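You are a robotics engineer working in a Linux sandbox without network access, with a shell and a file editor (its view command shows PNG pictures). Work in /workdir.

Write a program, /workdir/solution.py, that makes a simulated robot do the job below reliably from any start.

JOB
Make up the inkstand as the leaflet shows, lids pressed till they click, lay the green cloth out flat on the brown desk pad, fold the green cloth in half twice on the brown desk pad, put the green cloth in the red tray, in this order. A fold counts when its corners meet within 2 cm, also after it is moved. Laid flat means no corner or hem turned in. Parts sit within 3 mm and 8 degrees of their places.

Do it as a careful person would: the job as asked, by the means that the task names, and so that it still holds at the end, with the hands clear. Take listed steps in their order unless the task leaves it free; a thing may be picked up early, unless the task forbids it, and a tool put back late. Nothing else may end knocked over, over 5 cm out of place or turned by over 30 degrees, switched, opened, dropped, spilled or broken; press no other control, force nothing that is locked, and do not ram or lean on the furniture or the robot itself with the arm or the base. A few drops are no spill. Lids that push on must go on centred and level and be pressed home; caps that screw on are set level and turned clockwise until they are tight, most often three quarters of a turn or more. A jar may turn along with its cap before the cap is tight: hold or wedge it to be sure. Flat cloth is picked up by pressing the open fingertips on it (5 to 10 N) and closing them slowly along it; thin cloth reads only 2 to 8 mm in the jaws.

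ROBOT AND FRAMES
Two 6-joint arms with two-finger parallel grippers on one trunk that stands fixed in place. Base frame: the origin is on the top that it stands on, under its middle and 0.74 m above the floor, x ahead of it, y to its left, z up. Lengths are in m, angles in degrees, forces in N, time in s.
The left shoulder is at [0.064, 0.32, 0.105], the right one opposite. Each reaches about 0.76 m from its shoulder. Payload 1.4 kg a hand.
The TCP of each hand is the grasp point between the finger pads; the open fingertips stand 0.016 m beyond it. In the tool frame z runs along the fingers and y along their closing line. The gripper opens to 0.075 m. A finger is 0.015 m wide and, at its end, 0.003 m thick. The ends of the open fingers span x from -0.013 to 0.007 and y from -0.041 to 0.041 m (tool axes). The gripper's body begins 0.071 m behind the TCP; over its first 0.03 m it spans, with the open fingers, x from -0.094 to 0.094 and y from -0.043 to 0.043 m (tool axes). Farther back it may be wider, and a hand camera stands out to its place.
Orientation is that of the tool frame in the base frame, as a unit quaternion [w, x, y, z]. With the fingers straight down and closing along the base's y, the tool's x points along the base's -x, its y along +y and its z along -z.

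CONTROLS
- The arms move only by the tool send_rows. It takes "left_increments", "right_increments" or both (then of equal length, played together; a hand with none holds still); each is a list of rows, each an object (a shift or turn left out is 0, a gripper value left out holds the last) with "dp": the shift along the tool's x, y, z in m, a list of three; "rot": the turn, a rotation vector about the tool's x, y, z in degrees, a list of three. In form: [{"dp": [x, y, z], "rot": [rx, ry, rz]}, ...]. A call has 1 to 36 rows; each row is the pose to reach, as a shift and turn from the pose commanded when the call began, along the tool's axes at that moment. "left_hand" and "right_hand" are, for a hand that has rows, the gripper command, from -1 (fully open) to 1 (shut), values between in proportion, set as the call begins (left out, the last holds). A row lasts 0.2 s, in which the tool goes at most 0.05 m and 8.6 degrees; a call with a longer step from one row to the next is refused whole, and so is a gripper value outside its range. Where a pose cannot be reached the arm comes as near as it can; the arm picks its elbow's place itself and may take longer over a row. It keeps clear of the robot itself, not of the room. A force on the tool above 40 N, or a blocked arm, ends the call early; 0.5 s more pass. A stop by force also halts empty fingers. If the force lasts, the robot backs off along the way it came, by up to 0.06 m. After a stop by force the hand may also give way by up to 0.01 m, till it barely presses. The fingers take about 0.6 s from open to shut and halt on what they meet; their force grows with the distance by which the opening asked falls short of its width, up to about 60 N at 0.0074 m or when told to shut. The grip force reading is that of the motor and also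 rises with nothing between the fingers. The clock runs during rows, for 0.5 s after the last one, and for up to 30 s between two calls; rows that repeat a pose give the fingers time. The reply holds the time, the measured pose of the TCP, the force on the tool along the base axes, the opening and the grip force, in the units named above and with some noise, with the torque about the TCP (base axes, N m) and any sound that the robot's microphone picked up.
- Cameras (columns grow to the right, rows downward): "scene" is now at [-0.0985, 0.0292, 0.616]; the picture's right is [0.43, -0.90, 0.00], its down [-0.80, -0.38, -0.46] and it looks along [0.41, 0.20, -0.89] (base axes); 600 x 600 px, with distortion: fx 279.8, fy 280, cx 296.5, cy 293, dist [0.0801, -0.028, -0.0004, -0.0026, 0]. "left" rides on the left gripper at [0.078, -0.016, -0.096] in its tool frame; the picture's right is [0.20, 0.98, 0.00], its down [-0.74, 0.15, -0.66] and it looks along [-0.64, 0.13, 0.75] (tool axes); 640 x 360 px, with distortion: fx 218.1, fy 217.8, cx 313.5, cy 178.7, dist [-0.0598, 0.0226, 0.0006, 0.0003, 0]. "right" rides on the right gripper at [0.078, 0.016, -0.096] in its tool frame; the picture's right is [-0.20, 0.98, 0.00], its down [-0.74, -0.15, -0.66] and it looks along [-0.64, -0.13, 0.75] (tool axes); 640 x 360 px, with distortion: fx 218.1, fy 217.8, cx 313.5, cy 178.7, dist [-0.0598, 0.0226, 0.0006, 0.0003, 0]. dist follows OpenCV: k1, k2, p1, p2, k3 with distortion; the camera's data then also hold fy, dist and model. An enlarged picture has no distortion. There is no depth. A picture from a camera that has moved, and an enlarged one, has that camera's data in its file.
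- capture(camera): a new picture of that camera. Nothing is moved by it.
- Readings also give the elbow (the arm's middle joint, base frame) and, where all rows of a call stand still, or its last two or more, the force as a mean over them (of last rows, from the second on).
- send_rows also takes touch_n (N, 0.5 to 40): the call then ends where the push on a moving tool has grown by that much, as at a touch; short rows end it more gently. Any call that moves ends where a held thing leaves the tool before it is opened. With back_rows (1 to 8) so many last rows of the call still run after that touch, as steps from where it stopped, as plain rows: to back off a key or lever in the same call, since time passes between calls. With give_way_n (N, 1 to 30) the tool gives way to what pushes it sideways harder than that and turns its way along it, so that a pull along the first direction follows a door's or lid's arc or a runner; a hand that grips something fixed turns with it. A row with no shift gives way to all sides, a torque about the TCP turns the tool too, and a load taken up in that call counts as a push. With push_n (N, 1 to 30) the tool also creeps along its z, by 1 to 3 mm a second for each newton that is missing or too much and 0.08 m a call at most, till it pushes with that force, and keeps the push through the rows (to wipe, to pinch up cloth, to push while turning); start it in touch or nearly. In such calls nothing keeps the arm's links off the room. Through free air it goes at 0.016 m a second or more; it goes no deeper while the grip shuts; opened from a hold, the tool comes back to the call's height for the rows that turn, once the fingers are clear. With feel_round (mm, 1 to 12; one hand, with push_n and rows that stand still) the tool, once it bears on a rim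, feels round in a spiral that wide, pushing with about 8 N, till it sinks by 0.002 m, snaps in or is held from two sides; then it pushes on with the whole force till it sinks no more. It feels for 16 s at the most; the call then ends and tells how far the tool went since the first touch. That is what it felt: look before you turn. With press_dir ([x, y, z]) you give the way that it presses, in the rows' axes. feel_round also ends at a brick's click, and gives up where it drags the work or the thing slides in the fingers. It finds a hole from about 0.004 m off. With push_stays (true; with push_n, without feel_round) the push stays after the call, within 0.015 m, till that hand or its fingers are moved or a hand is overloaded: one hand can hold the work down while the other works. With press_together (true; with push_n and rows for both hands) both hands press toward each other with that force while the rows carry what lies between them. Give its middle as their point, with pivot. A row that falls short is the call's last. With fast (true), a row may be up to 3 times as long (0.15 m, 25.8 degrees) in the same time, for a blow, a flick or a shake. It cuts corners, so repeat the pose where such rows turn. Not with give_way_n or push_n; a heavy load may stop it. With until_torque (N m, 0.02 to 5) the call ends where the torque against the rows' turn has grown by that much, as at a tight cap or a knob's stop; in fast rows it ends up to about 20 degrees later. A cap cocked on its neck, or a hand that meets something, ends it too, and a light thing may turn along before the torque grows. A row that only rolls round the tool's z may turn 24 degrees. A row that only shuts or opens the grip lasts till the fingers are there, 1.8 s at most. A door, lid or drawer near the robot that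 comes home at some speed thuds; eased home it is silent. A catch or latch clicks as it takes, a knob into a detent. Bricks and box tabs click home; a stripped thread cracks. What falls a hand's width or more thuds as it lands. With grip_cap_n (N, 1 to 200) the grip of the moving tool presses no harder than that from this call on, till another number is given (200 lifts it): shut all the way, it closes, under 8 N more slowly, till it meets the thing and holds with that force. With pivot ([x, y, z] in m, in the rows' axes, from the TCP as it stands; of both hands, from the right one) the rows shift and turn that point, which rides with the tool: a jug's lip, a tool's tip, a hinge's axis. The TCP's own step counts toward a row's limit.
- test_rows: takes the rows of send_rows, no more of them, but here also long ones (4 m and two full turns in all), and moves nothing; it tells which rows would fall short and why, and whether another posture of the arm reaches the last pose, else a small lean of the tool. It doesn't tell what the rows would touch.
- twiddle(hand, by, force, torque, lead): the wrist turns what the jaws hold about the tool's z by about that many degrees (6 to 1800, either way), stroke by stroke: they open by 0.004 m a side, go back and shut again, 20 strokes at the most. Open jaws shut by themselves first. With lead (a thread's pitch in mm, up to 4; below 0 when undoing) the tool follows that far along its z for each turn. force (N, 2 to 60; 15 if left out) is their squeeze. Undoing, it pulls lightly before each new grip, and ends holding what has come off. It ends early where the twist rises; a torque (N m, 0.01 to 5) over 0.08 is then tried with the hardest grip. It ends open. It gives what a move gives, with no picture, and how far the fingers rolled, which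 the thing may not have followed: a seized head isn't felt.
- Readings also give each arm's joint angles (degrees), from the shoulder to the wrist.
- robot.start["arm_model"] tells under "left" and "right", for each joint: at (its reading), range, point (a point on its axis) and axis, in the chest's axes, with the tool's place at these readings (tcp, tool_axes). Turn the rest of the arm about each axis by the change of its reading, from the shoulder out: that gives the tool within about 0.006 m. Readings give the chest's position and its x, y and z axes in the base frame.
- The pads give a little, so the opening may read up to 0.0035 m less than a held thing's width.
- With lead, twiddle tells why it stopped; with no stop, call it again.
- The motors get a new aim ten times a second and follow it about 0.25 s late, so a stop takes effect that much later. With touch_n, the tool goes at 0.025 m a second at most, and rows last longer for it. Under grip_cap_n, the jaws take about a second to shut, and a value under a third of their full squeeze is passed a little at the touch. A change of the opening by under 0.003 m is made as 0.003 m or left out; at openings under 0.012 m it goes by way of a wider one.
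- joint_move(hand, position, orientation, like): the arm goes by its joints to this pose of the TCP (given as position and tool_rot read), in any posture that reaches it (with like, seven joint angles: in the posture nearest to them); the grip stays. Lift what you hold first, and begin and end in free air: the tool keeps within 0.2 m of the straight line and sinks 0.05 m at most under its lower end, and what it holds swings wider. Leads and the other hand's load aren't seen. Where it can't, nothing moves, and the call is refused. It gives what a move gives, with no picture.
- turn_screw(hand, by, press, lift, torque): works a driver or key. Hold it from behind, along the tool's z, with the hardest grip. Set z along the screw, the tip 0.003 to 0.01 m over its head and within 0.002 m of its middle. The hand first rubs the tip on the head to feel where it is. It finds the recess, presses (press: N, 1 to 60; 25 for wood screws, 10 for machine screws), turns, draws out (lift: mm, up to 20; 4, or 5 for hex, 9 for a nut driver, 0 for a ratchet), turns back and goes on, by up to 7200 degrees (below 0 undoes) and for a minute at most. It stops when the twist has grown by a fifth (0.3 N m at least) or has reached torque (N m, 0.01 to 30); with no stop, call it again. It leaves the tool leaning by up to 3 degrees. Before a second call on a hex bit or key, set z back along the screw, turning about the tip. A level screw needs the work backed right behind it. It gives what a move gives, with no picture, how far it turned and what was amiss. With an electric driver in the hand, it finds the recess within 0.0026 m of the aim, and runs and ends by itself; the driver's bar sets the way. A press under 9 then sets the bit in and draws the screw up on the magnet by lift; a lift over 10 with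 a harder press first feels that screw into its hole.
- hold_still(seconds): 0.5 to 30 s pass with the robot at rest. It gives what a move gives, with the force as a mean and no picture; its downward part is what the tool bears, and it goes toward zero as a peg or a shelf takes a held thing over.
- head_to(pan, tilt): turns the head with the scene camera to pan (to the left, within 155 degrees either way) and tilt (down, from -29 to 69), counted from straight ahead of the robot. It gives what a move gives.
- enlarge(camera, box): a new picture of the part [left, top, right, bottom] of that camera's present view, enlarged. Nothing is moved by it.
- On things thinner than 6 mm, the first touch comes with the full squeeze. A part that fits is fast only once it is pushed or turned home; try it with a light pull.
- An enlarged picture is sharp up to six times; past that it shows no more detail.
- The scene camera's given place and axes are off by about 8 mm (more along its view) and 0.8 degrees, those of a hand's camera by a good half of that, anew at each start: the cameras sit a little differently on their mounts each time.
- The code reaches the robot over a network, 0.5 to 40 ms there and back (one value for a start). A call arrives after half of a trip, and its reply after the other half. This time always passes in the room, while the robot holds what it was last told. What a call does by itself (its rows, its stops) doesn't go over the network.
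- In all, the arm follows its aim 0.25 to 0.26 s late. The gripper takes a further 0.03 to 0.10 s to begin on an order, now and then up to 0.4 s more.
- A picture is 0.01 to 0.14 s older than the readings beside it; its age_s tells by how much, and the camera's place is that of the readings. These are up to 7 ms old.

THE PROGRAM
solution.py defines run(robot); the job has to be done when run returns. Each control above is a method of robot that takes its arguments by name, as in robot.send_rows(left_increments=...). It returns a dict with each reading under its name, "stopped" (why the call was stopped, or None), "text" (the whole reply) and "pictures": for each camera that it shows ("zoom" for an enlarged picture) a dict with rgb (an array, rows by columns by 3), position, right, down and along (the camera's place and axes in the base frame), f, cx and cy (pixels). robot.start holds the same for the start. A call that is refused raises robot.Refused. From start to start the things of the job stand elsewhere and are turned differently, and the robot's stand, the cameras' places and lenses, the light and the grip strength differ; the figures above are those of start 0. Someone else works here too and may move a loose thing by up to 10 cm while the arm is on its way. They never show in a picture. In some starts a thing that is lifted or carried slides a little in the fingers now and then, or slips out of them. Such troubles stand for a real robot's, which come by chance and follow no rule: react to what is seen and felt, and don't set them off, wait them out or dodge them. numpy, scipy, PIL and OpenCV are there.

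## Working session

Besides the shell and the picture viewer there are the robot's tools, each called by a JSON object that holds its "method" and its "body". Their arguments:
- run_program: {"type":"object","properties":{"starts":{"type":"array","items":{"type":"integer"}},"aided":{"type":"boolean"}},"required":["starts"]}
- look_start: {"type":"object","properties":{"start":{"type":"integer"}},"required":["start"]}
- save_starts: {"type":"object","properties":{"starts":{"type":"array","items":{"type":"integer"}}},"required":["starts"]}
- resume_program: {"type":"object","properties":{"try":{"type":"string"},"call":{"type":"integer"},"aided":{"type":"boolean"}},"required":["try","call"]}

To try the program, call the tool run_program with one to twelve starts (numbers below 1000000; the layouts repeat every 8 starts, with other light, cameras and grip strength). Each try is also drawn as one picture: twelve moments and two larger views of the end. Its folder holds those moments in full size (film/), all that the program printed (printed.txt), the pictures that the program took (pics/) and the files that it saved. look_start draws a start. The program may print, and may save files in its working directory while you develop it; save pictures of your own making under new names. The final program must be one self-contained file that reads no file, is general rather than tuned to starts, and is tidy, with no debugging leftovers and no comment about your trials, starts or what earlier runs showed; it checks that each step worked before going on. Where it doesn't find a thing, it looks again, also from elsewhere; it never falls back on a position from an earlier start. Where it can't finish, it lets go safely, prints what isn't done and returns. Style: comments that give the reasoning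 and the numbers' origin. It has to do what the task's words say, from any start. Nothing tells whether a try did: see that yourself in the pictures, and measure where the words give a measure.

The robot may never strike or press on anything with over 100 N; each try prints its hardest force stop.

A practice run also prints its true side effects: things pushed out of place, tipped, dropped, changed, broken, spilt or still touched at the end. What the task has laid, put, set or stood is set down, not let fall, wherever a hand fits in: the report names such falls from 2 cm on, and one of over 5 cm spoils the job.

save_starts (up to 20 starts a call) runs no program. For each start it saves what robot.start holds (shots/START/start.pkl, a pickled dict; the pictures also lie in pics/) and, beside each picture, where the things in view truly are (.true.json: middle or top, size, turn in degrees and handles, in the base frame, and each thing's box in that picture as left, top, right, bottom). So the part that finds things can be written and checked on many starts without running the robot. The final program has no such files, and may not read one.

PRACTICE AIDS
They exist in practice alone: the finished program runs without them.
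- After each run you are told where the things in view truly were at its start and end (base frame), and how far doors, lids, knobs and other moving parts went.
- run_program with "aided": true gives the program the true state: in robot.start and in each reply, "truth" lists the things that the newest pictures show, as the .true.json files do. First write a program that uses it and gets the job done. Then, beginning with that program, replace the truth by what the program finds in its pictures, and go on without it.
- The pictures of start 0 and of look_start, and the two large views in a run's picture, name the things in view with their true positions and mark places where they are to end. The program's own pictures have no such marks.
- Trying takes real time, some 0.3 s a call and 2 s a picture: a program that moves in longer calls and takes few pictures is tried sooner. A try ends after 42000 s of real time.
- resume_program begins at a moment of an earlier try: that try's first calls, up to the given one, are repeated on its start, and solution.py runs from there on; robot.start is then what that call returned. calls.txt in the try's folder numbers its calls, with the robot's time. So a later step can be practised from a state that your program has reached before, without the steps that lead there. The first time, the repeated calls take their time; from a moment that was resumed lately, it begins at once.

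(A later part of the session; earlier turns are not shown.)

View /workdir/pics/m.png

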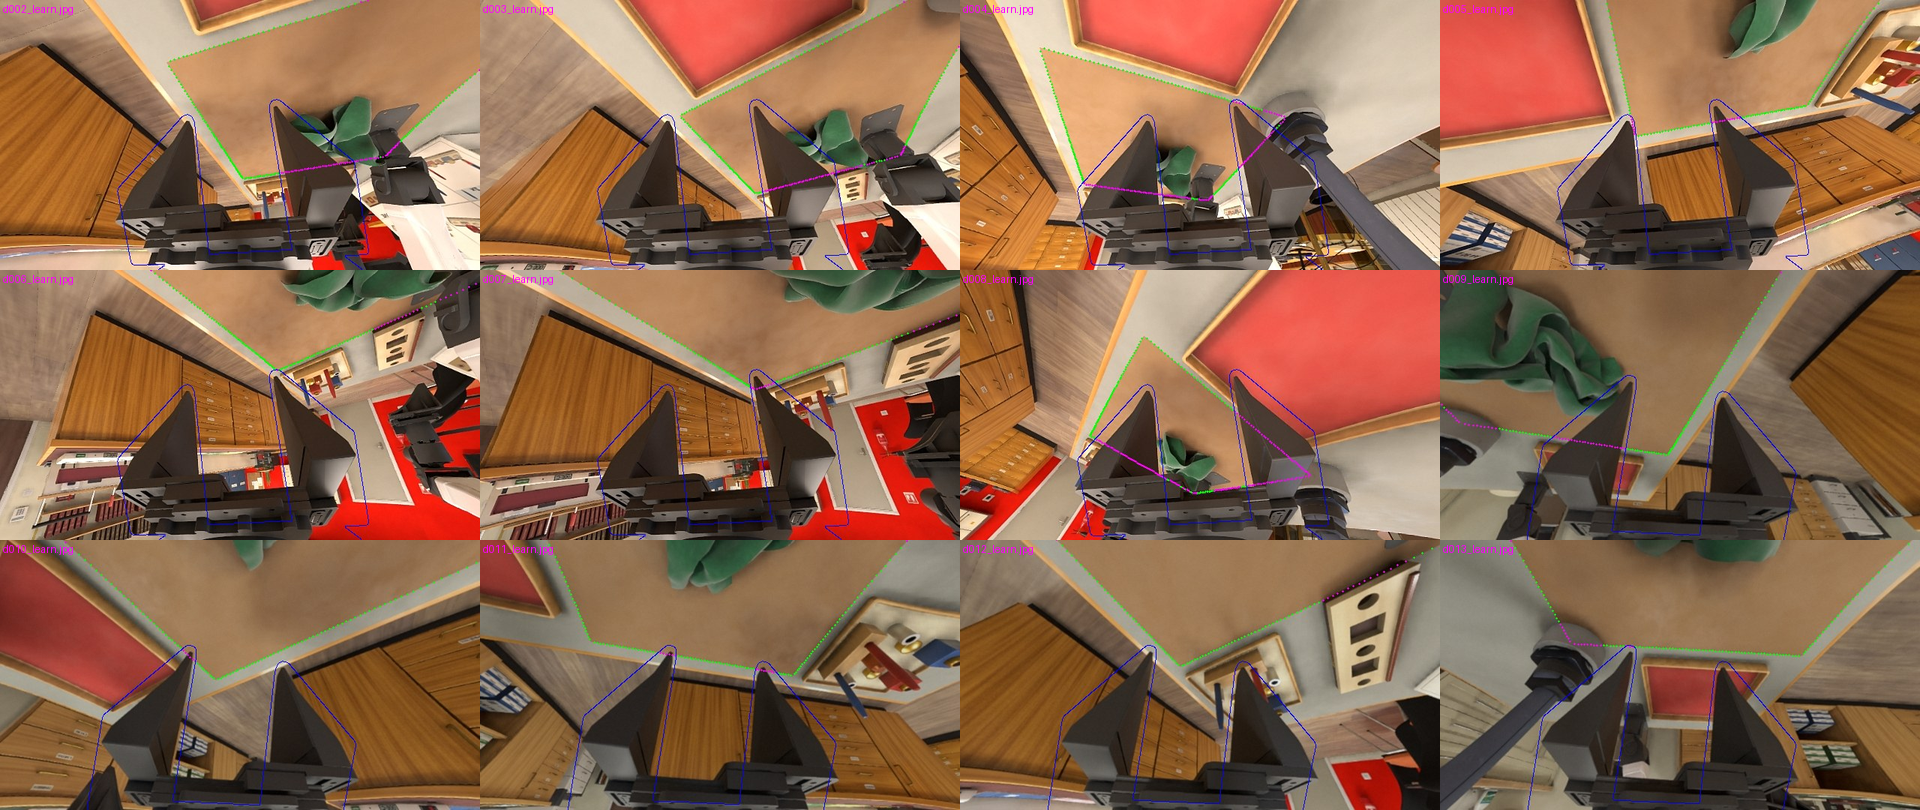

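```bash
cd /workdir && ls src tools && wc -l src/* && cat src/a_geo.py
```

```text
src:
a_geo.py
b_see.py
c_rig.py
d_cal.py
dbg.py
exp.py

tools:
b.sh
ba.py
base_geo.py
basefits.pkl
common.py
kin0.py
last.sh
mont.py
t.py
tips.py
truecam.py
  167 src/a_geo.py
  227 src/b_see.py
  208 src/c_rig.py
   84 src/d_cal.py
   52 src/dbg.py
   25 src/exp.py
  763 total
import copy

import cv2
import numpy as np
from scipy import ndimage
from scipy.spatial.transform import Rotation


class Trouble(Exception):
    """A step has failed and cannot be put right."""


# ---------------------------------------------------------------- geometry

UP = np.array([0.0, 0.0, 1.0])


def rot(axis, degrees):
    c, s = np.cos(np.radians(degrees)), np.sin(np.radians(degrees))
    if axis == 'x':
        return np.array([[1, 0, 0], [0, c, -s], [0, s, c]])
    if axis == 'y':
        return np.array([[c, 0, s], [0, 1, 0], [-s, 0, c]])
    return np.array([[c, -s, 0], [s, c, 0], [0, 0, 1]])


def turn(vector):
    return Rotation.from_rotvec(np.array(vector, float), degrees=True).as_matrix()


def turn_of(R):
    return Rotation.from_matrix(R).as_rotvec(degrees=True)


def wrap(angle, period=360.0):
    return (angle + period / 2) % period - period / 2


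def length(v):
    return np.linalg.norm(v, axis=-1)


def unit(v):
    return v / np.maximum(length(v), 1e-12)[..., None]


def heading(v):
    return float(np.degrees(np.arctan2(v[1], v[0])))


def toward(degrees):
    return np.array([np.cos(np.radians(degrees)), np.sin(np.radians(degrees))])


def at(xy, z):
    """Points of the desk's plane, raised to the height z."""
    xy = np.asarray(xy, float)[..., :2]
    return np.concatenate([xy, np.broadcast_to(z, xy.shape[:-1])[..., None]], -1)


def down(yaw, pitch=0.0, roll=0.0):
    """Fingers down, the hand's camera facing the heading yaw; pitch swings the tips that way."""
    return rot('z', yaw) @ rot('y', -pitch) @ rot('x', roll) @ np.diag([-1.0, 1.0, -1.0])


def placed(points, where):
    """Points given in a thing's own axes, for the thing standing at (x, y, yaw)."""
    return np.asarray(points, float) @ rot('z', where[2]).T + [where[0], where[1], 0.0]


# -------------------------------------------------------------- kinematics

# Link sizes and ranges as robot.start['arm_model'] gives them; its third joint does not move.
FOOT = {'left': np.array([0.06, 0.30, 0.105]), 'right': np.array([0.06, -0.30, 0.105])}
SHOULDER_OUT, UPPER_ARM, FOREARM, WRIST = 0.02, 0.264, np.array([0.245, 0.0, 0.06]), 0.074
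TCP_FROM_WRIST = np.array([0.044, 0.0, 0.1663])
RANGES = np.array([[-148, 173], [-88, 118], [2, 175], [-88, 88], [2, 178], [-118, 118]], float)
ELBOW_STRAIGHT = np.degrees(np.arctan2(FOREARM[2], FOREARM[0]))
MIRROR = {'left': -1.0, 'right': 1.0}


def forward(side, q):
    """Pose (p, R) of the TCP at the joint angles q."""
    m = MIRROR[side]
    R = rot('z', m * q[0])
    p = FOOT[side] + R[:, 0] * SHOULDER_OUT
    for angle, link in ((q[1], [0, 0, UPPER_ARM]), (q[2] - 90, FOREARM), (q[3], [WRIST, 0, 0])):
        R = R @ rot('y', angle)
        p = p + R @ link
    R = R @ rot('z', m * (90 - q[4])) @ rot('x', m * q[5]) @ rot('y', 90)
    return p + R @ TCP_FROM_WRIST, R


def inverse(side, p, R):
    """Joint angles (elbow up) for a pose of the TCP; too far out, the arm is just stretched."""
    m = MIRROR[side]
    wrist = p - R @ TCP_FROM_WRIST - FOOT[side]
    azimuth = heading(wrist)
    R = rot('z', -azimuth) @ R
    swing = np.degrees(np.arcsin(np.clip(R[1, 2], -1, 1)))
    pitch = wrap(heading([R[0, 2], -R[2, 2]]) - 90) + 90
    out = length(wrist[:2]) - SHOULDER_OUT - WRIST * np.cos(np.radians(pitch))
    up = wrist[2] + WRIST * np.sin(np.radians(pitch))
    span, fore = np.hypot(out, up), length(FOREARM)
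    bend = np.arccos(np.clip((span ** 2 - UPPER_ARM ** 2 - fore ** 2) / (2 * UPPER_ARM * fore), -1, 1))
    lift = np.arccos(np.clip((span ** 2 + UPPER_ARM ** 2 - fore ** 2) / (2 * UPPER_ARM * span), -1, 1))
    shoulder, elbow = np.degrees(np.arctan2(out, up) - lift), np.degrees(bend) + ELBOW_STRAIGHT
    roll = heading(((rot('y', pitch) @ rot('z', swing)).T @ R[:, 1])[1:])
    return np.array([m * azimuth, shoulder, elbow, pitch - shoulder - elbow + 90, 90 - m * swing, m * roll])


def margin(side, p, R):
    """Degrees left to the nearest joint limit; a nearly straight elbow counts as one."""
    q = inverse(side, p, R)
    return min((q - RANGES[:, 0]).min(), (RANGES[:, 1] - q).min(), q[2] - ELBOW_STRAIGHT - 10)


# ----------------------------------------------------------- least squares

def jacobian(function, x, steps):
    base = function(x)
    return base, np.stack([(function(x + step) - base) / step.sum() for step in np.diag(steps)], -1)


class Estimate:
    """Named groups of unknowns with priors, fitted to all observations by robust Gauss-Newton."""

    def __init__(self):
        self.slots, self.terms = {}, []
        self.x, self.prior, self.sd, self.cov = np.zeros(0), np.zeros(0), np.zeros(0), np.zeros((0, 0))

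    def add(self, name, value, sd):
        old, sd = len(self.x), np.asarray(sd, float)
        value = np.broadcast_to(value, sd.shape)
        self.slots[name] = np.arange(old, old + len(sd))
        self.x, self.prior, self.sd = np.r_[self.x, value], np.r_[self.prior, value], np.r_[self.sd, sd]
        cov = np.diag(self.sd ** 2)
        cov[:old, :old] = self.cov
        self.cov = cov

    def __getitem__(self, name):
        return self.x[self.slots[name]]

    def index(self, names):
        return np.concatenate([self.slots[name] for name in names])

    def belief(self, names):
        i = self.index(names)
        return self.x[i], self.cov[np.ix_(i, i)]

    def observe(self, names, residual):
        """Take in one more observation; residual gives its misfit in standard deviations."""
        self.terms.append((self.index(names), residual))
        for _ in range(12):
            H, g = np.diag(self.sd ** -2), (self.x - self.prior) * self.sd ** -2
            for i, term in self.terms:
                r, J = jacobian(term, self.x[i], self.sd[i] * 1e-3)
                weight = 1 / (1 + (r / max(1.5, 2 * np.median(np.abs(r)))) ** 2)
                H[np.ix_(i, i)] += J.T @ (J * weight[:, None])
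                g[i] += J.T @ (r * weight)
            self.cov = np.linalg.inv(H)
            step = self.cov @ g
            self.x = self.x - step
            if np.abs(step / self.sd).max() < 0.01:
                break
```

```bash
cd /workdir && cat src/b_see.py
```

```text
# ---------------------------------------------------------------- pictures

class View:
    """A picture with its camera; the columns of R are the picture's right, down and along."""

    def __init__(self, picture):
        self.rgb = np.asarray(picture['rgb'], np.float32)
        self.size = np.array(self.rgb.shape[1::-1])
        u, _, v = np.linalg.svd(np.array([picture['right'], picture['down'], picture['along']], float).T)
        self.p, self.R = np.array(picture['position'], float), u @ v
        self.f = np.array([picture['f'], picture.get('fy', picture['f'])], float)
        self.c = np.array([picture['cx'], picture['cy']], float) - 0.5  # count from pixel centres
        self.dist = np.array(picture.get('dist', np.zeros(5)), float)
        self.lens = np.zeros(3)  # errors of the given lens data: scale, and centre in radians

    def moved(self, p, R, lens=None):
        view = copy.copy(self)
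        view.p, view.R, view.lens = p, R, self.lens if lens is None else lens
        return view

    def pixels(self, D):
        """Pixels of points that are given in the camera's own axes."""
        xy = D[..., :2] / np.maximum(D[..., 2:], 0.005) * (1 + self.lens[0]) + self.lens[1:]
        if self.dist.any():
            k1, k2, p1, p2, _ = self.dist
            x, y = xy[..., 0], xy[..., 1]
            r2 = np.minimum(x * x + y * y, 3.5)  # the polynomial holds only within the picture
            s = 1 + k1 * r2 + k2 * r2 * r2
            xy = np.stack([x * s + 2 * p1 * x * y + p2 * (r2 + 2 * x * x),
                           y * s + p1 * (r2 + 2 * y * y) + 2 * p2 * x * y], -1)
        return xy * self.f + self.c

    def project(self, points):
        return self.pixels((np.asarray(points, float) - self.p) @ self.R)

    def rays(self, uv):
        uv = np.asarray(uv, float)
        D = at((uv - self.c) / self.f, 1.0)
        for _ in range(8 if self.dist.any() else 2):
            D[..., :2] += (uv - self.pixels(D)) / self.f
        return unit(D) @ self.R.T

    def on_level(self, uv, z):
        """Where the rays through these pixels come down to the height z."""
        d = self.rays(uv)
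        return self.p + d * ((z - self.p[2]) / np.minimum(d[..., 2], -1e-3))[..., None]

    def inside(self, uv, border=3):
        return ((uv > border) & (uv < self.size - 1 - border)).all(-1)


def sample(image, uv):
    """Bilinear lookup of an image at an array of pixels."""
    flat = np.clip(np.asarray(uv, np.float32).reshape(-1, 2), -1e4, 1e4)
    table = np.pad(flat, ((0, -len(flat) % 1024), (0, 0))).reshape(-1, 1024, 2)
    out = cv2.remap(image, table, None, cv2.INTER_LINEAR, borderMode=cv2.BORDER_REPLICATE)
    return out.reshape((-1,) + image.shape[2:])[:len(flat)].reshape(np.shape(uv)[:-1] + image.shape[2:])


def blur(image, sigma):
    return cv2.GaussianBlur(np.asarray(image, np.float32), (0, 0), sigma)


class Plan:
    """A grid over the desk; the first index runs along x, the second along y."""

    def __init__(self, low, high, cell):
        self.low, self.cell = np.array(low, float), cell
        self.xy = np.stack(np.meshgrid(*(np.arange(a, b, cell) for a, b in zip(low, high)), indexing='ij'), -1)

    def picture(self, view, z):
        """The level z as the view shows it, seen from straight above, and which cells are in view."""
        uv = view.project(at(self.xy, z))
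        return sample(view.rgb, uv), view.inside(uv)

    def pixel(self, xy):
        return ((np.asarray(xy)[..., :2] - self.low) / self.cell)[..., ::-1]

    def place(self, pixel):
        return np.asarray(pixel, float)[..., ::-1] * self.cell + self.low


# An outline is an array (n, 2, 3) of edge elements: a point and one a hair further along the edge.
# Seen from above, the surface that the outline belongs to lies on its left.

def segment(a, b, n):
    a, b = np.asarray(a, float), np.asarray(b, float)
    points = a + (b - a) * ((np.arange(n) + 1) / (n + 1))[:, None]
    return np.stack([points, points + unit(b - a) * 1e-4], 1)


def polygon(corners, n):
    return np.concatenate([segment(a, b, n) for a, b in zip(corners, np.roll(corners, -1, 0))])


def rectangle(x, y, z, size_x, size_y):
    return at(np.array([[-1, -1], [1, -1], [1, 1], [-1, 1]]) * [size_x / 2, size_y / 2] + [x, y], z)


def arc(x, y, z, radius, n, start=0.0, sweep=360.0):
    a = np.radians(start + sweep * (np.arange(n) + 0.5) / n)[:, None] + np.sign(sweep) * np.array([0, 1e-3])
    return at(np.stack([x + radius * np.cos(a), y + radius * np.sin(a)], -1), z)


def normals(elements):
    """Unit vectors toward the left of edge elements in a picture."""
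    t = unit(elements[..., 1, :] - elements[..., 0, :])
    return np.stack([t[..., 1], -t[..., 0]], -1)


def contrast(change, tint):
    """A change of colour as one number: along the tint, or its size where no tint is expected."""
    return length(change) if tint is None else (change * tint).sum(-1)


def find_edges(view, elements, tint, reach, least):
    """Search across each element for its edge: the points, their normals and which were found."""
    n = normals(elements)
    s = np.arange(-reach - 1.5, reach + 1.51, 0.5)
    lines = elements[:, 0, None] + n[:, None] * s[:, None]
    along = n[:, None, ::-1] * [1, -1]
    # Lens blur mixes light, not grey values, so edges are located in squared values; the
    # logarithm then makes their strength independent of shadow and exposure.
    light = np.mean([sample(view.rgb, lines + k * along) for k in (-2, -1, 0, 1, 2)], 0) ** 2 + 100
    light = ndimage.gaussian_filter1d(light, 1.5, axis=1, mode='nearest')
    level = ndimage.uniform_filter1d(light, 41, axis=1, mode='nearest')
    rise = contrast((light[:, 2:] - light[:, :-2]) / (2 * level[:, 1:-1]), None if tint is None else tint[..., None, :])
    s = s[1:-1]
    peak = np.zeros_like(rise)
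    peak[:, 1:-1] = np.where((rise[:, 1:-1] >= rise[:, 2:]) & (rise[:, 1:-1] >= rise[:, :-2]), rise[:, 1:-1], 0)
    k = np.clip(np.argmax(peak * np.exp(-(s / reach) ** 2), 1), 1, len(s) - 2)
    i = np.arange(len(k))
    a, b, c = rise[i, k - 1], rise[i, k], rise[i, k + 1]
    offset = s[k] + 0.5 * np.clip(0.5 * (a - c) / np.minimum(a - 2 * b + c, -1e-9), -1, 1)
    points = elements[:, 0] + n * offset[:, None]
    return points, n, (peak[i, k] > least) & view.inside(points)


class EdgeFit:
    """Lays an outline that depends on some unknowns onto the edges of a picture.

    outline(x) gives the edge elements in pixels; x0 and cov say what is known of x beforehand.
    hidden is an image that is 1 where something else is known to be in front.
    """

    def __init__(self, view, outline, x0, cov, tint=None, hidden=None, strong=0.15):
        self.view, self.outline, self.tint, self.strong = view, outline, tint, strong
        self.hidden = np.zeros(view.rgb.shape[:2], np.float32) if hidden is None else hidden
        values, vectors = np.linalg.eigh(cov)
        self.x0, self.root = np.array(x0, float), vectors * np.sqrt(np.maximum(values, 1e-18))
        z = self.search()
        for reach in (6.0, 3.5, 2.5, 2.5):
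            z = self.refine(z, reach)
        self.x, self.surprise = self.x0 + self.root @ z, float(length(z))
        self.found &= np.abs(self.misfit(self.x, True)) < 1.0
        self.count = int(self.found.sum())
        self.share = self.count / max(self.visible(outline(self.x)[:, 0]).sum(), 1)

    def visible(self, uv):
        return self.view.inside(uv) & (sample(self.hidden, uv) < 0.5)

    def search(self):
        """Random search from coarse to fine, in units of the prior's standard deviations."""
        rng = np.random.default_rng(0)
        z, scale = np.zeros(len(self.x0)), 1.3
        while True:
            elements, J = jacobian(lambda w: self.outline(self.x0 + self.root @ w), z, np.full(len(z), 0.01))
            near = np.flatnonzero(self.view.inside(elements[:, 0], -40))
            if len(near) < 8:
                return z
            near = near[::1 + len(near) // 160]
            elements, J = elements[near], J[near, 0]
            spread = scale * np.median(np.sqrt((J ** 2).sum((1, 2))))
            if spread < 2.5:
                return z
            soft = min(max(spread / 7, 1.0), 8.0)
            image, across = np.log(blur(self.view.rgb, soft) + 10), normals(elements) * 1.5 * soft
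            tries = z + scale * rng.normal(size=(2500, len(z))) * (np.arange(2500) > 0)[:, None]
            uv = elements[:, 0] + ((tries - z) @ J.reshape(-1, len(z)).T).reshape(len(tries), -1, 2)
            tint = self.tint if self.tint is None or self.tint.ndim == 1 else self.tint[near]
            rise = np.tanh(contrast(sample(image, uv + across) - sample(image, uv - across), tint) / self.strong)
            seen = self.visible(uv)
            score = (rise * seen).sum(1) / np.maximum(seen.sum(1), 0.8 * np.median(seen.sum(1)) + 1)
            # Keep only the part of the step that shows in the picture.
            flat, best = J.reshape(-1, len(z)), tries[score.argmax()]
            z = np.linalg.solve(flat.T @ flat + np.eye(len(z)) * len(flat) * (soft / 8) ** 2, flat.T @ (flat @ best))
            scale *= 0.45

    def refine(self, z, reach):
        elements = self.outline(self.x0 + self.root @ z)
        self.points, self.across, self.found = find_edges(self.view, elements, self.tint, reach, self.strong / 10)
        self.found &= self.visible(self.points)
        for _ in range(3):
            r, J = jacobian(lambda w: self.misfit(self.x0 + self.root @ w), z, np.full(len(z), 0.001))
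            weight = 1 / (1 + (r / (reach / 5)) ** 2) / 0.5 ** 2  # an edge is good to half a pixel
            self.information = J.T @ (J * weight[:, None]) + np.eye(len(z))
            z = z - np.linalg.solve(self.information, J.T @ (r * weight) + z)
        return z

    def misfit(self, x, everywhere=False):
        """Pixels between the outline and the edges found."""
        r = ((self.outline(x)[:, 0] - self.points) * self.across).sum(1)
        return r if everywhere else r[self.found]


def locate(view, outline, z, tint, strong, plan, yaws):
    """Search a plan for a level outline at the height z: its (x, y, yaw) and a score up to 1."""
    image, seen = plan.picture(view, z)
    image = contrast(np.log(blur(image, 1.0) + 10), tint).astype(np.float32)
    slope = np.dstack(np.gradient(image)) * 3 / strong
    size = np.maximum(length(slope), 1e-6)
    slope = (slope * (np.tanh(size) / size * seen)[..., None]).astype(np.float32)
    half = int(length(outline[:, 0, :2]).max() / plan.cell) + 2
    slope = np.pad(slope, ((half, half), (half, half), (0, 0)))
    best = (-1.0, None)
    for yaw in yaws:
        turned = placed(outline, (0, 0, yaw))[..., :2]
        cells = np.round(turned[:, 0] / plan.cell).astype(int) + half
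        kernel = np.zeros((2 * half + 1, 2 * half + 1, 2), np.float32)
        np.add.at(kernel, (cells[:, 0], cells[:, 1]), -normals(turned) / len(cells))
        score = cv2.matchTemplate(slope, kernel, cv2.TM_CCORR)
        cell = np.unravel_index(score.argmax(), score.shape)
        if score[cell] > best[0]:
            best = (float(score[cell]), np.r_[plan.xy[cell], yaw])
    return best[1], best[0]
```

```bash
cd /workdir && cat src/c_rig.py src/d_cal.py
```

```text
# ------------------------------------------------------------------- arms

FULL_OPENING = 0.076  # m of opening for a gripper command of -1; the jaws stop at 0.075
TIP = 0.016           # the fingertips stand this far beyond the TCP
# Each start has its own errors. The arm: six joint offsets and the sag of three joints (degrees)
# and a shift of the whole (m). A camera: turn (degrees) and shift (m) on its mount, and its lens.
ARM_SD = [1.2, 1.0, 1.0, 3.0, 3.0, 3.0, 0.7, 1.2, 1.2, 0.012, 0.012, 0.006]
HAND_CAMERA_SD = [0.5] * 3 + [0.006] * 3 + [0.006] * 3
HEAD_CAMERA_SD = [0.9] * 3 + [0.010] * 3 + [0.006] * 3
PLAY_SD = [0.08, 0.08, 0.08, 0.2, 0.2, 0.2]  # degrees; backlash, different after every move


def true_joints(q, errors):
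    """Joint angles as they truly are, from those read. A joint sags as its load reaches out."""
    upper, fore, hand = np.radians([q[1], q[1] + q[2] - ELBOW_STRAIGHT, q[1] + q[2] + q[3]])
    hand_out = np.sin(hand) * np.sin(np.radians(q[4]))
    fore_out = np.sin(fore) - 1 + 0.3 * hand_out
    sag = errors[6:9] * [np.sin(upper) - 0.3 + 0.7 * fore_out, fore_out, hand_out]
    return q + errors[:6] + np.r_[0, sag, 0, 0]


class Arm:
    """One arm. All poses that go in and out are true ones; only aim and read are the motors'."""

    def __init__(self, rig, side):
        self.rig, self.side = rig, side
        start = rig.robot.start
        self.take_readings(start)
        self.aim, self.opening = self.read, self.width
        model, camera = start['arm_model'][side], View(start['pictures'][side])
        R = Rotation.from_matrix(np.array(model['tool_axes']).T).as_matrix()
        self.mount = (R.T @ (camera.p - self.read[0]), R.T @ camera.R)
        self.lens = camera.moved(*self.mount)  # the whole picture, in the tool's axes
        self.unknowns = [side + ' arm', side + ' camera']
        rig.model.add(self.unknowns[0], 0.0, ARM_SD)
        rig.model.add(self.unknowns[1], 0.0, HAND_CAMERA_SD)

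    def take_readings(self, reply):
        w, x, y, z = reply[self.side + '_tool_rot']
        self.read = (np.array(reply[self.side + '_position'], float), Rotation.from_quat([x, y, z, w]).as_matrix())
        self.width = reply[self.side + '_width']
        self.force = np.array(reply[self.side + '_ft_force'], float)

    def truly(self, pose):
        errors = self.rig.model[self.unknowns[0]]
        p, R = forward(self.side, true_joints(inverse(self.side, *pose), errors))
        return p + errors[9:], R

    def as_read(self, pose):
        errors = self.rig.model[self.unknowns[0]]
        wanted = inverse(self.side, pose[0] - errors[9:], pose[1])
        q = wanted
        for _ in range(3):
            q = q + wanted - true_joints(q, errors)
        return forward(self.side, q)

    @property
    def pose(self):
        return self.truly(self.read)

    @property
    def goal(self):
        return self.truly(self.aim)

    def margin(self, p, R):
        return margin(self.side, *self.as_read((np.asarray(p, float), R)))

    def line(self, p, R=None, step=0.03, start=None):
        """Poses along a straight line; 7 degrees a row stay under the limit of 8.6."""
        p0, R0 = start or self.goal
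        p, vector = np.asarray(p, float), turn_of(R0.T @ (R0 if R is None else R))
        n = max(1, int(np.ceil(max(length(p - p0) / step, length(vector) / 7))))
        return [(p0 + (p - p0) * k / n, R0 @ turn(vector * k / n)) for k in range(1, n + 1)]

    def sweep(self, p, R, step=0.035, start=None):
        """Poses on the way along which all joints turn evenly, so that none meets its limit."""
        a, b = (inverse(self.side, *self.as_read(pose)) for pose in (start or self.goal, (np.asarray(p, float), R)))
        n = 2
        while True:
            poses = [forward(self.side, a + (b - a) * k / n) for k in range(n + 1)]
            worst = max(max(length(u[0] - v[0]) / step, length(turn_of(u[1].T @ v[1])) / 7)
                        for u, v in zip(poses, poses[1:]))
            if worst <= 1:
                return [self.truly(pose) for pose in poses[1:]]
            n = max(n + 1, int(n * worst))

    def follow(self, poses, opening=None, **options):
        return self.rig.play({self: poses}, {} if opening is None else {self: opening}, **options)

    def move(self, p, R=None, step=0.03, **options):
        return self.follow(self.line(p, R, step), **options)

    def swing(self, p, R, **options):
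        return self.follow(self.sweep(p, R), **options)

    def grip(self, opening, rows=3, **options):
        return self.follow([self.goal] * rows, opening, rest=0, **options)

    def camera(self, view, x):
        """The view as it truly is, given x: the errors of arm and camera and the joints' play."""
        p, R = forward(self.side, true_joints(view.joints, x[:12]) + x[21:27])
        p = p + x[9:12]
        seen = view.moved(p + R @ (self.mount[0] + x[15:18]), R @ turn(x[12:15]) @ self.mount[1], x[18:21])
        seen.tool = (p, R)
        return seen

    def from_tool(self, view, x=None):
        """The view in the tool's axes."""
        x = self.rig.model[self.unknowns[1]] if x is None else x
        return view.moved(self.mount[0] + x[3:6], turn(x[:3]) @ self.mount[1], x[6:9])

    def look(self, points=None, border=10):
        """A picture from the hand; with points (in the tool's axes), enlarged around them."""
        view = self.rig.shoot(self.side, self.from_tool(self.lens), points, border)
        return self.adopt(view)

    def adopt(self, view):
        R = view.R @ self.mount[1].T
        view.joints, view.width = inverse(self.side, view.p - R @ self.mount[0], R), self.width
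        return self.camera(view, np.r_[self.rig.model.belief(self.unknowns)[0], np.zeros(6)])

    def fingers_in(self, view, grow=0.002):
        """An image that is 1 where the gripper hides the view (hulls measured in its pictures)."""
        mask, local = np.zeros(view.rgb.shape[:2], np.float32), self.from_tool(view)
        finger = np.array([[0.007, 0, 0.017], [0.007, 0.004, 0.017], [0.0, 0, 0.017], [0.009, 0.008, -0.006],
                           [0.009, 0.027, -0.052], [0.009, 0, -0.052], [-0.035, 0, -0.045], [-0.08, 0, -0.07],
                           [-0.03, 0.03, -0.08], [-0.015, 0, -0.012]])
        hulls = [(finger + [0, view.width / 2, 0]) * [1, s, 1] for s in (-1, 1)]
        hulls.append(np.array([[x, y, z] for y in (-0.07, 0.07) for x, z in ((-0.095, -0.066), (0.0, -0.11))]))
        for hull in hulls:
            corners = cv2.convexHull(np.round(np.clip(local.project(hull), -9999, 9999)).astype(np.int32))
            cv2.fillConvexPoly(mask, corners, 1.0)
            cv2.polylines(mask, [corners], True, 1.0, 1 + int(2 * grow * view.f[0] / 0.12))
        return mask


class Rig:
    """The robot, with a model of the errors of its arms and cameras that it fits as it looks."""

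    def __init__(self, robot):
        self.robot, self.model = robot, Estimate()
        self.model.add('head camera', 0.0, HEAD_CAMERA_SD)
        self.left, self.right = Arm(self, 'left'), Arm(self, 'right')
        self.head = View(robot.start['pictures']['scene'])

    def play(self, paths, openings=None, rest=2, free=True, **options):
        """Move the arms along their lists of poses, together; returns the last reply.

        rest rows let the lagging arms arrive. free says that the move ends touching nothing.
        """
        n = max(len(path) for path in paths.values()) + rest
        paths = {arm: [arm.as_read(pose) for pose in path] for arm, path in paths.items()}
        paths = {arm: path + path[-1:] * (n - len(path)) for arm, path in paths.items()}
        for arm, opening in (openings or {}).items():
            arm.opening = opening
            options[arm.side + '_hand'] = float(np.clip(1 - 2 * opening / FULL_OPENING, -1, 1))
        done = 0
        while done < n:
            # A call takes 36 rows, and a turn is told without ambiguity up to half a circle.
            count = 1
            while done + count < n and count < 36 and all(
                    length(turn_of(arm.aim[1].T @ path[done + count][1])) < 165 for arm, path in paths.items()):
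                count += 1
            rows = {arm.side + '_increments': [{'dp': (arm.aim[1].T @ (p - arm.aim[0])).tolist(),
                                                'rot': turn_of(arm.aim[1].T @ R).tolist()}
                                               for p, R in path[done:done + count]] for arm, path in paths.items()}
            reply = self.robot.send_rows(**rows, **options)
            done += count
            reply['cut'] = bool(reply['stopped']) or 'out of reach' in reply['text']
            for arm in (self.left, self.right):
                arm.take_readings(reply)
            for arm, path in paths.items():
                arm.aim = path[done - 1]
                # Stops and pushes shift the commanded pose unseen; at rest it is the pose read.
                astray = length(arm.aim[0] - arm.read[0]) > 0.002 or length(turn_of(arm.aim[1].T @ arm.read[1])) > 0.8
                if reply['cut'] or 'push_n' in options or (free and rest and done == n and astray):
                    arm.aim = arm.read
            if reply['cut']:
                break
        return reply

    def shoot(self, camera, whole, points, border):
        if points is None:
            return View(self.robot.capture(camera=camera)['pictures'][camera])
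        uv = whole.project(points).reshape(-1, 2)
        low, high = np.clip(uv.min(0) - border, 0, whole.size), np.clip(uv.max(0) + border, 0, whole.size)
        half = whole.size / 2 * max(((high - low) / whole.size).max(), 1 / 6)  # sharp up to six times
        middle = np.clip((low + high) / 2, half, whole.size - half)
        box = np.round(np.r_[middle - half, middle + half]).astype(int).tolist()
        return View(self.robot.enlarge(camera=camera, box=box)['pictures']['zoom'])

    def turn_head(self, pan, tilt):
        self.robot.head_to(pan=pan, tilt=tilt)
        self.head = self.shoot('scene', self.head, None, 0)

    def head_camera(self, view, x):
        p, R = view.given
        return view.moved(p + R @ x[3:6], R @ turn(x[:3]), x[6:9])

    def look(self, points=None, border=6):
        """A picture from the head; with points, enlarged around them."""
        return self.adopt(self.shoot('scene', self.adopt(self.head), points, border))

    def adopt(self, view):
        view.given = (view.p, view.R)
        return self.head_camera(view, self.model['head camera'])


# ------------------------------------------------------------ calibration

DESK = Plan((-0.10, -0.42), (0.50, 0.82), 0.004)  # all of the desk that lies before the arms
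PAD_SIDE = 0.42
PAD_OUTLINE = polygon(rectangle(0, 0, 0.0003, PAD_SIDE, PAD_SIDE), 70)
BROWN = np.array([1.0, -0.6, -0.4])  # the pad against the grey desk, in logarithms of red, green, blue


def find_fingertips(shown, gone, local):
    """Pixels of the two open fingertips: what is dark in one picture and not in the other."""
    a, b = (blur(view.rgb[..., 0], 0.8) ** 2 + 1 for view in (shown, gone))
    b *= np.median(a / b)
    dark = a < 0.35 * b
    if dark.sum() < 500:
        return None
    cover = cv2.resize((b - a) / np.maximum(b - np.median(a[dark]), 900), None, fx=3, fy=3, interpolation=cv2.INTER_CUBIC)
    labels, count = ndimage.label(ndimage.binary_opening(cover > 0.5, iterations=3))
    if count < 2:
        return None
    tips = []
    for label in 1 + np.argsort(np.bincount(labels.ravel())[1:])[-2:]:
        rays = local.rays((np.argwhere(labels == label)[:, ::-1] + 0.5) / 3 - 0.5)
        points = local.p - rays * (local.p[0] / rays[:, :1])  # on the plane of the two fingers
        end = points[:, 2].max()
        tips.append([0.0, points[points[:, 2] > end - 0.0015, 1].mean(), end])
    tips = np.array(sorted(tips, key=lambda tip: tip[1]))
    plausible = abs(tips[0, 2] - tips[1, 2]) < 0.003 and 0.06 < tips[1, 1] - tips[0, 1] < 0.1
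    return local.project(tips) if plausible else None


def learn_fingertips(arm):
    """Tie the hand's camera to its fingers. The hand must be open over a bright, plain ground."""
    around = np.array([[x, y, z] for x in (-0.004, 0.016) for y in (-0.052, 0.052) for z in (0.0, 0.03)])
    arm.grip(FULL_OPENING)
    shown = arm.look(around)
    arm.grip(0.004)
    gone = arm.look(around)
    arm.grip(FULL_OPENING)
    pixels = find_fingertips(shown, gone, arm.from_tool(shown))
    if pixels is None:
        return False
    # Where a finger's outline ends, measured against cameras calibrated by turning the wrist.
    tips = np.array([[0.0056, s * (shown.width / 2 + 0.00155), TIP] for s in (-1, 1)])
    arm.rig.model.observe(arm.unknowns[1:], lambda x: (arm.from_tool(shown, x).project(tips) - pixels).ravel() / 0.5)
    return True


def learn_from(arm, marks):
    """Fit the arm's errors to one more picture of things of known shape; marks: (name, outline, tint, strong)."""
    model, view = arm.rig.model, arm.look()
    play = 'play %d' % len(model.slots)
    model.add(play, 0.0, PLAY_SD)
    used = False
    for name, outline, tint, strong in marks:
        names = arm.unknowns + [play, name]
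        fit = EdgeFit(view, lambda x, o=outline: arm.camera(view, x).project(placed(o, x[27:])),
                      *model.belief(names), tint, arm.fingers_in(view), strong)
        DEBUG_FIT('learn ' + name, fit)
        if fit.count >= 40 and fit.share > 0.45 and fit.surprise < 7:
            model.observe(names, lambda x, f=fit: f.misfit(x) / 0.5)
            used = True
    return used


def learn_pad(rig):
    """Find the desk pad from the head and fit the head camera to its square."""
    where, score = locate(rig.look(), PAD_OUTLINE, 0.0, BROWN, 0.15, DESK, np.arange(-45, 45, 1.5))
    if score < 0.25:
        return False
    view = rig.look(placed(rectangle(0, 0, 0, PAD_SIDE, PAD_SIDE), where), 12)
    sd = [0.015, 0.015, 2.0]
    fit = EdgeFit(view, lambda x: rig.head_camera(view, x).project(placed(PAD_OUTLINE, x[9:])),
                  np.r_[np.zeros(9), where], np.diag(np.r_[HEAD_CAMERA_SD, sd] ** 2), BROWN)
    DEBUG_FIT('pad %.2f' % score, fit)
    if fit.share < 0.5:
        return False
    rig.model.add('pad', where, sd)
    rig.model.observe(['head camera', 'pad'], lambda x: fit.misfit(x) / 0.5)
    return True


PAD_MARK = ('pad', PAD_OUTLINE, BROWN, 0.15)
```

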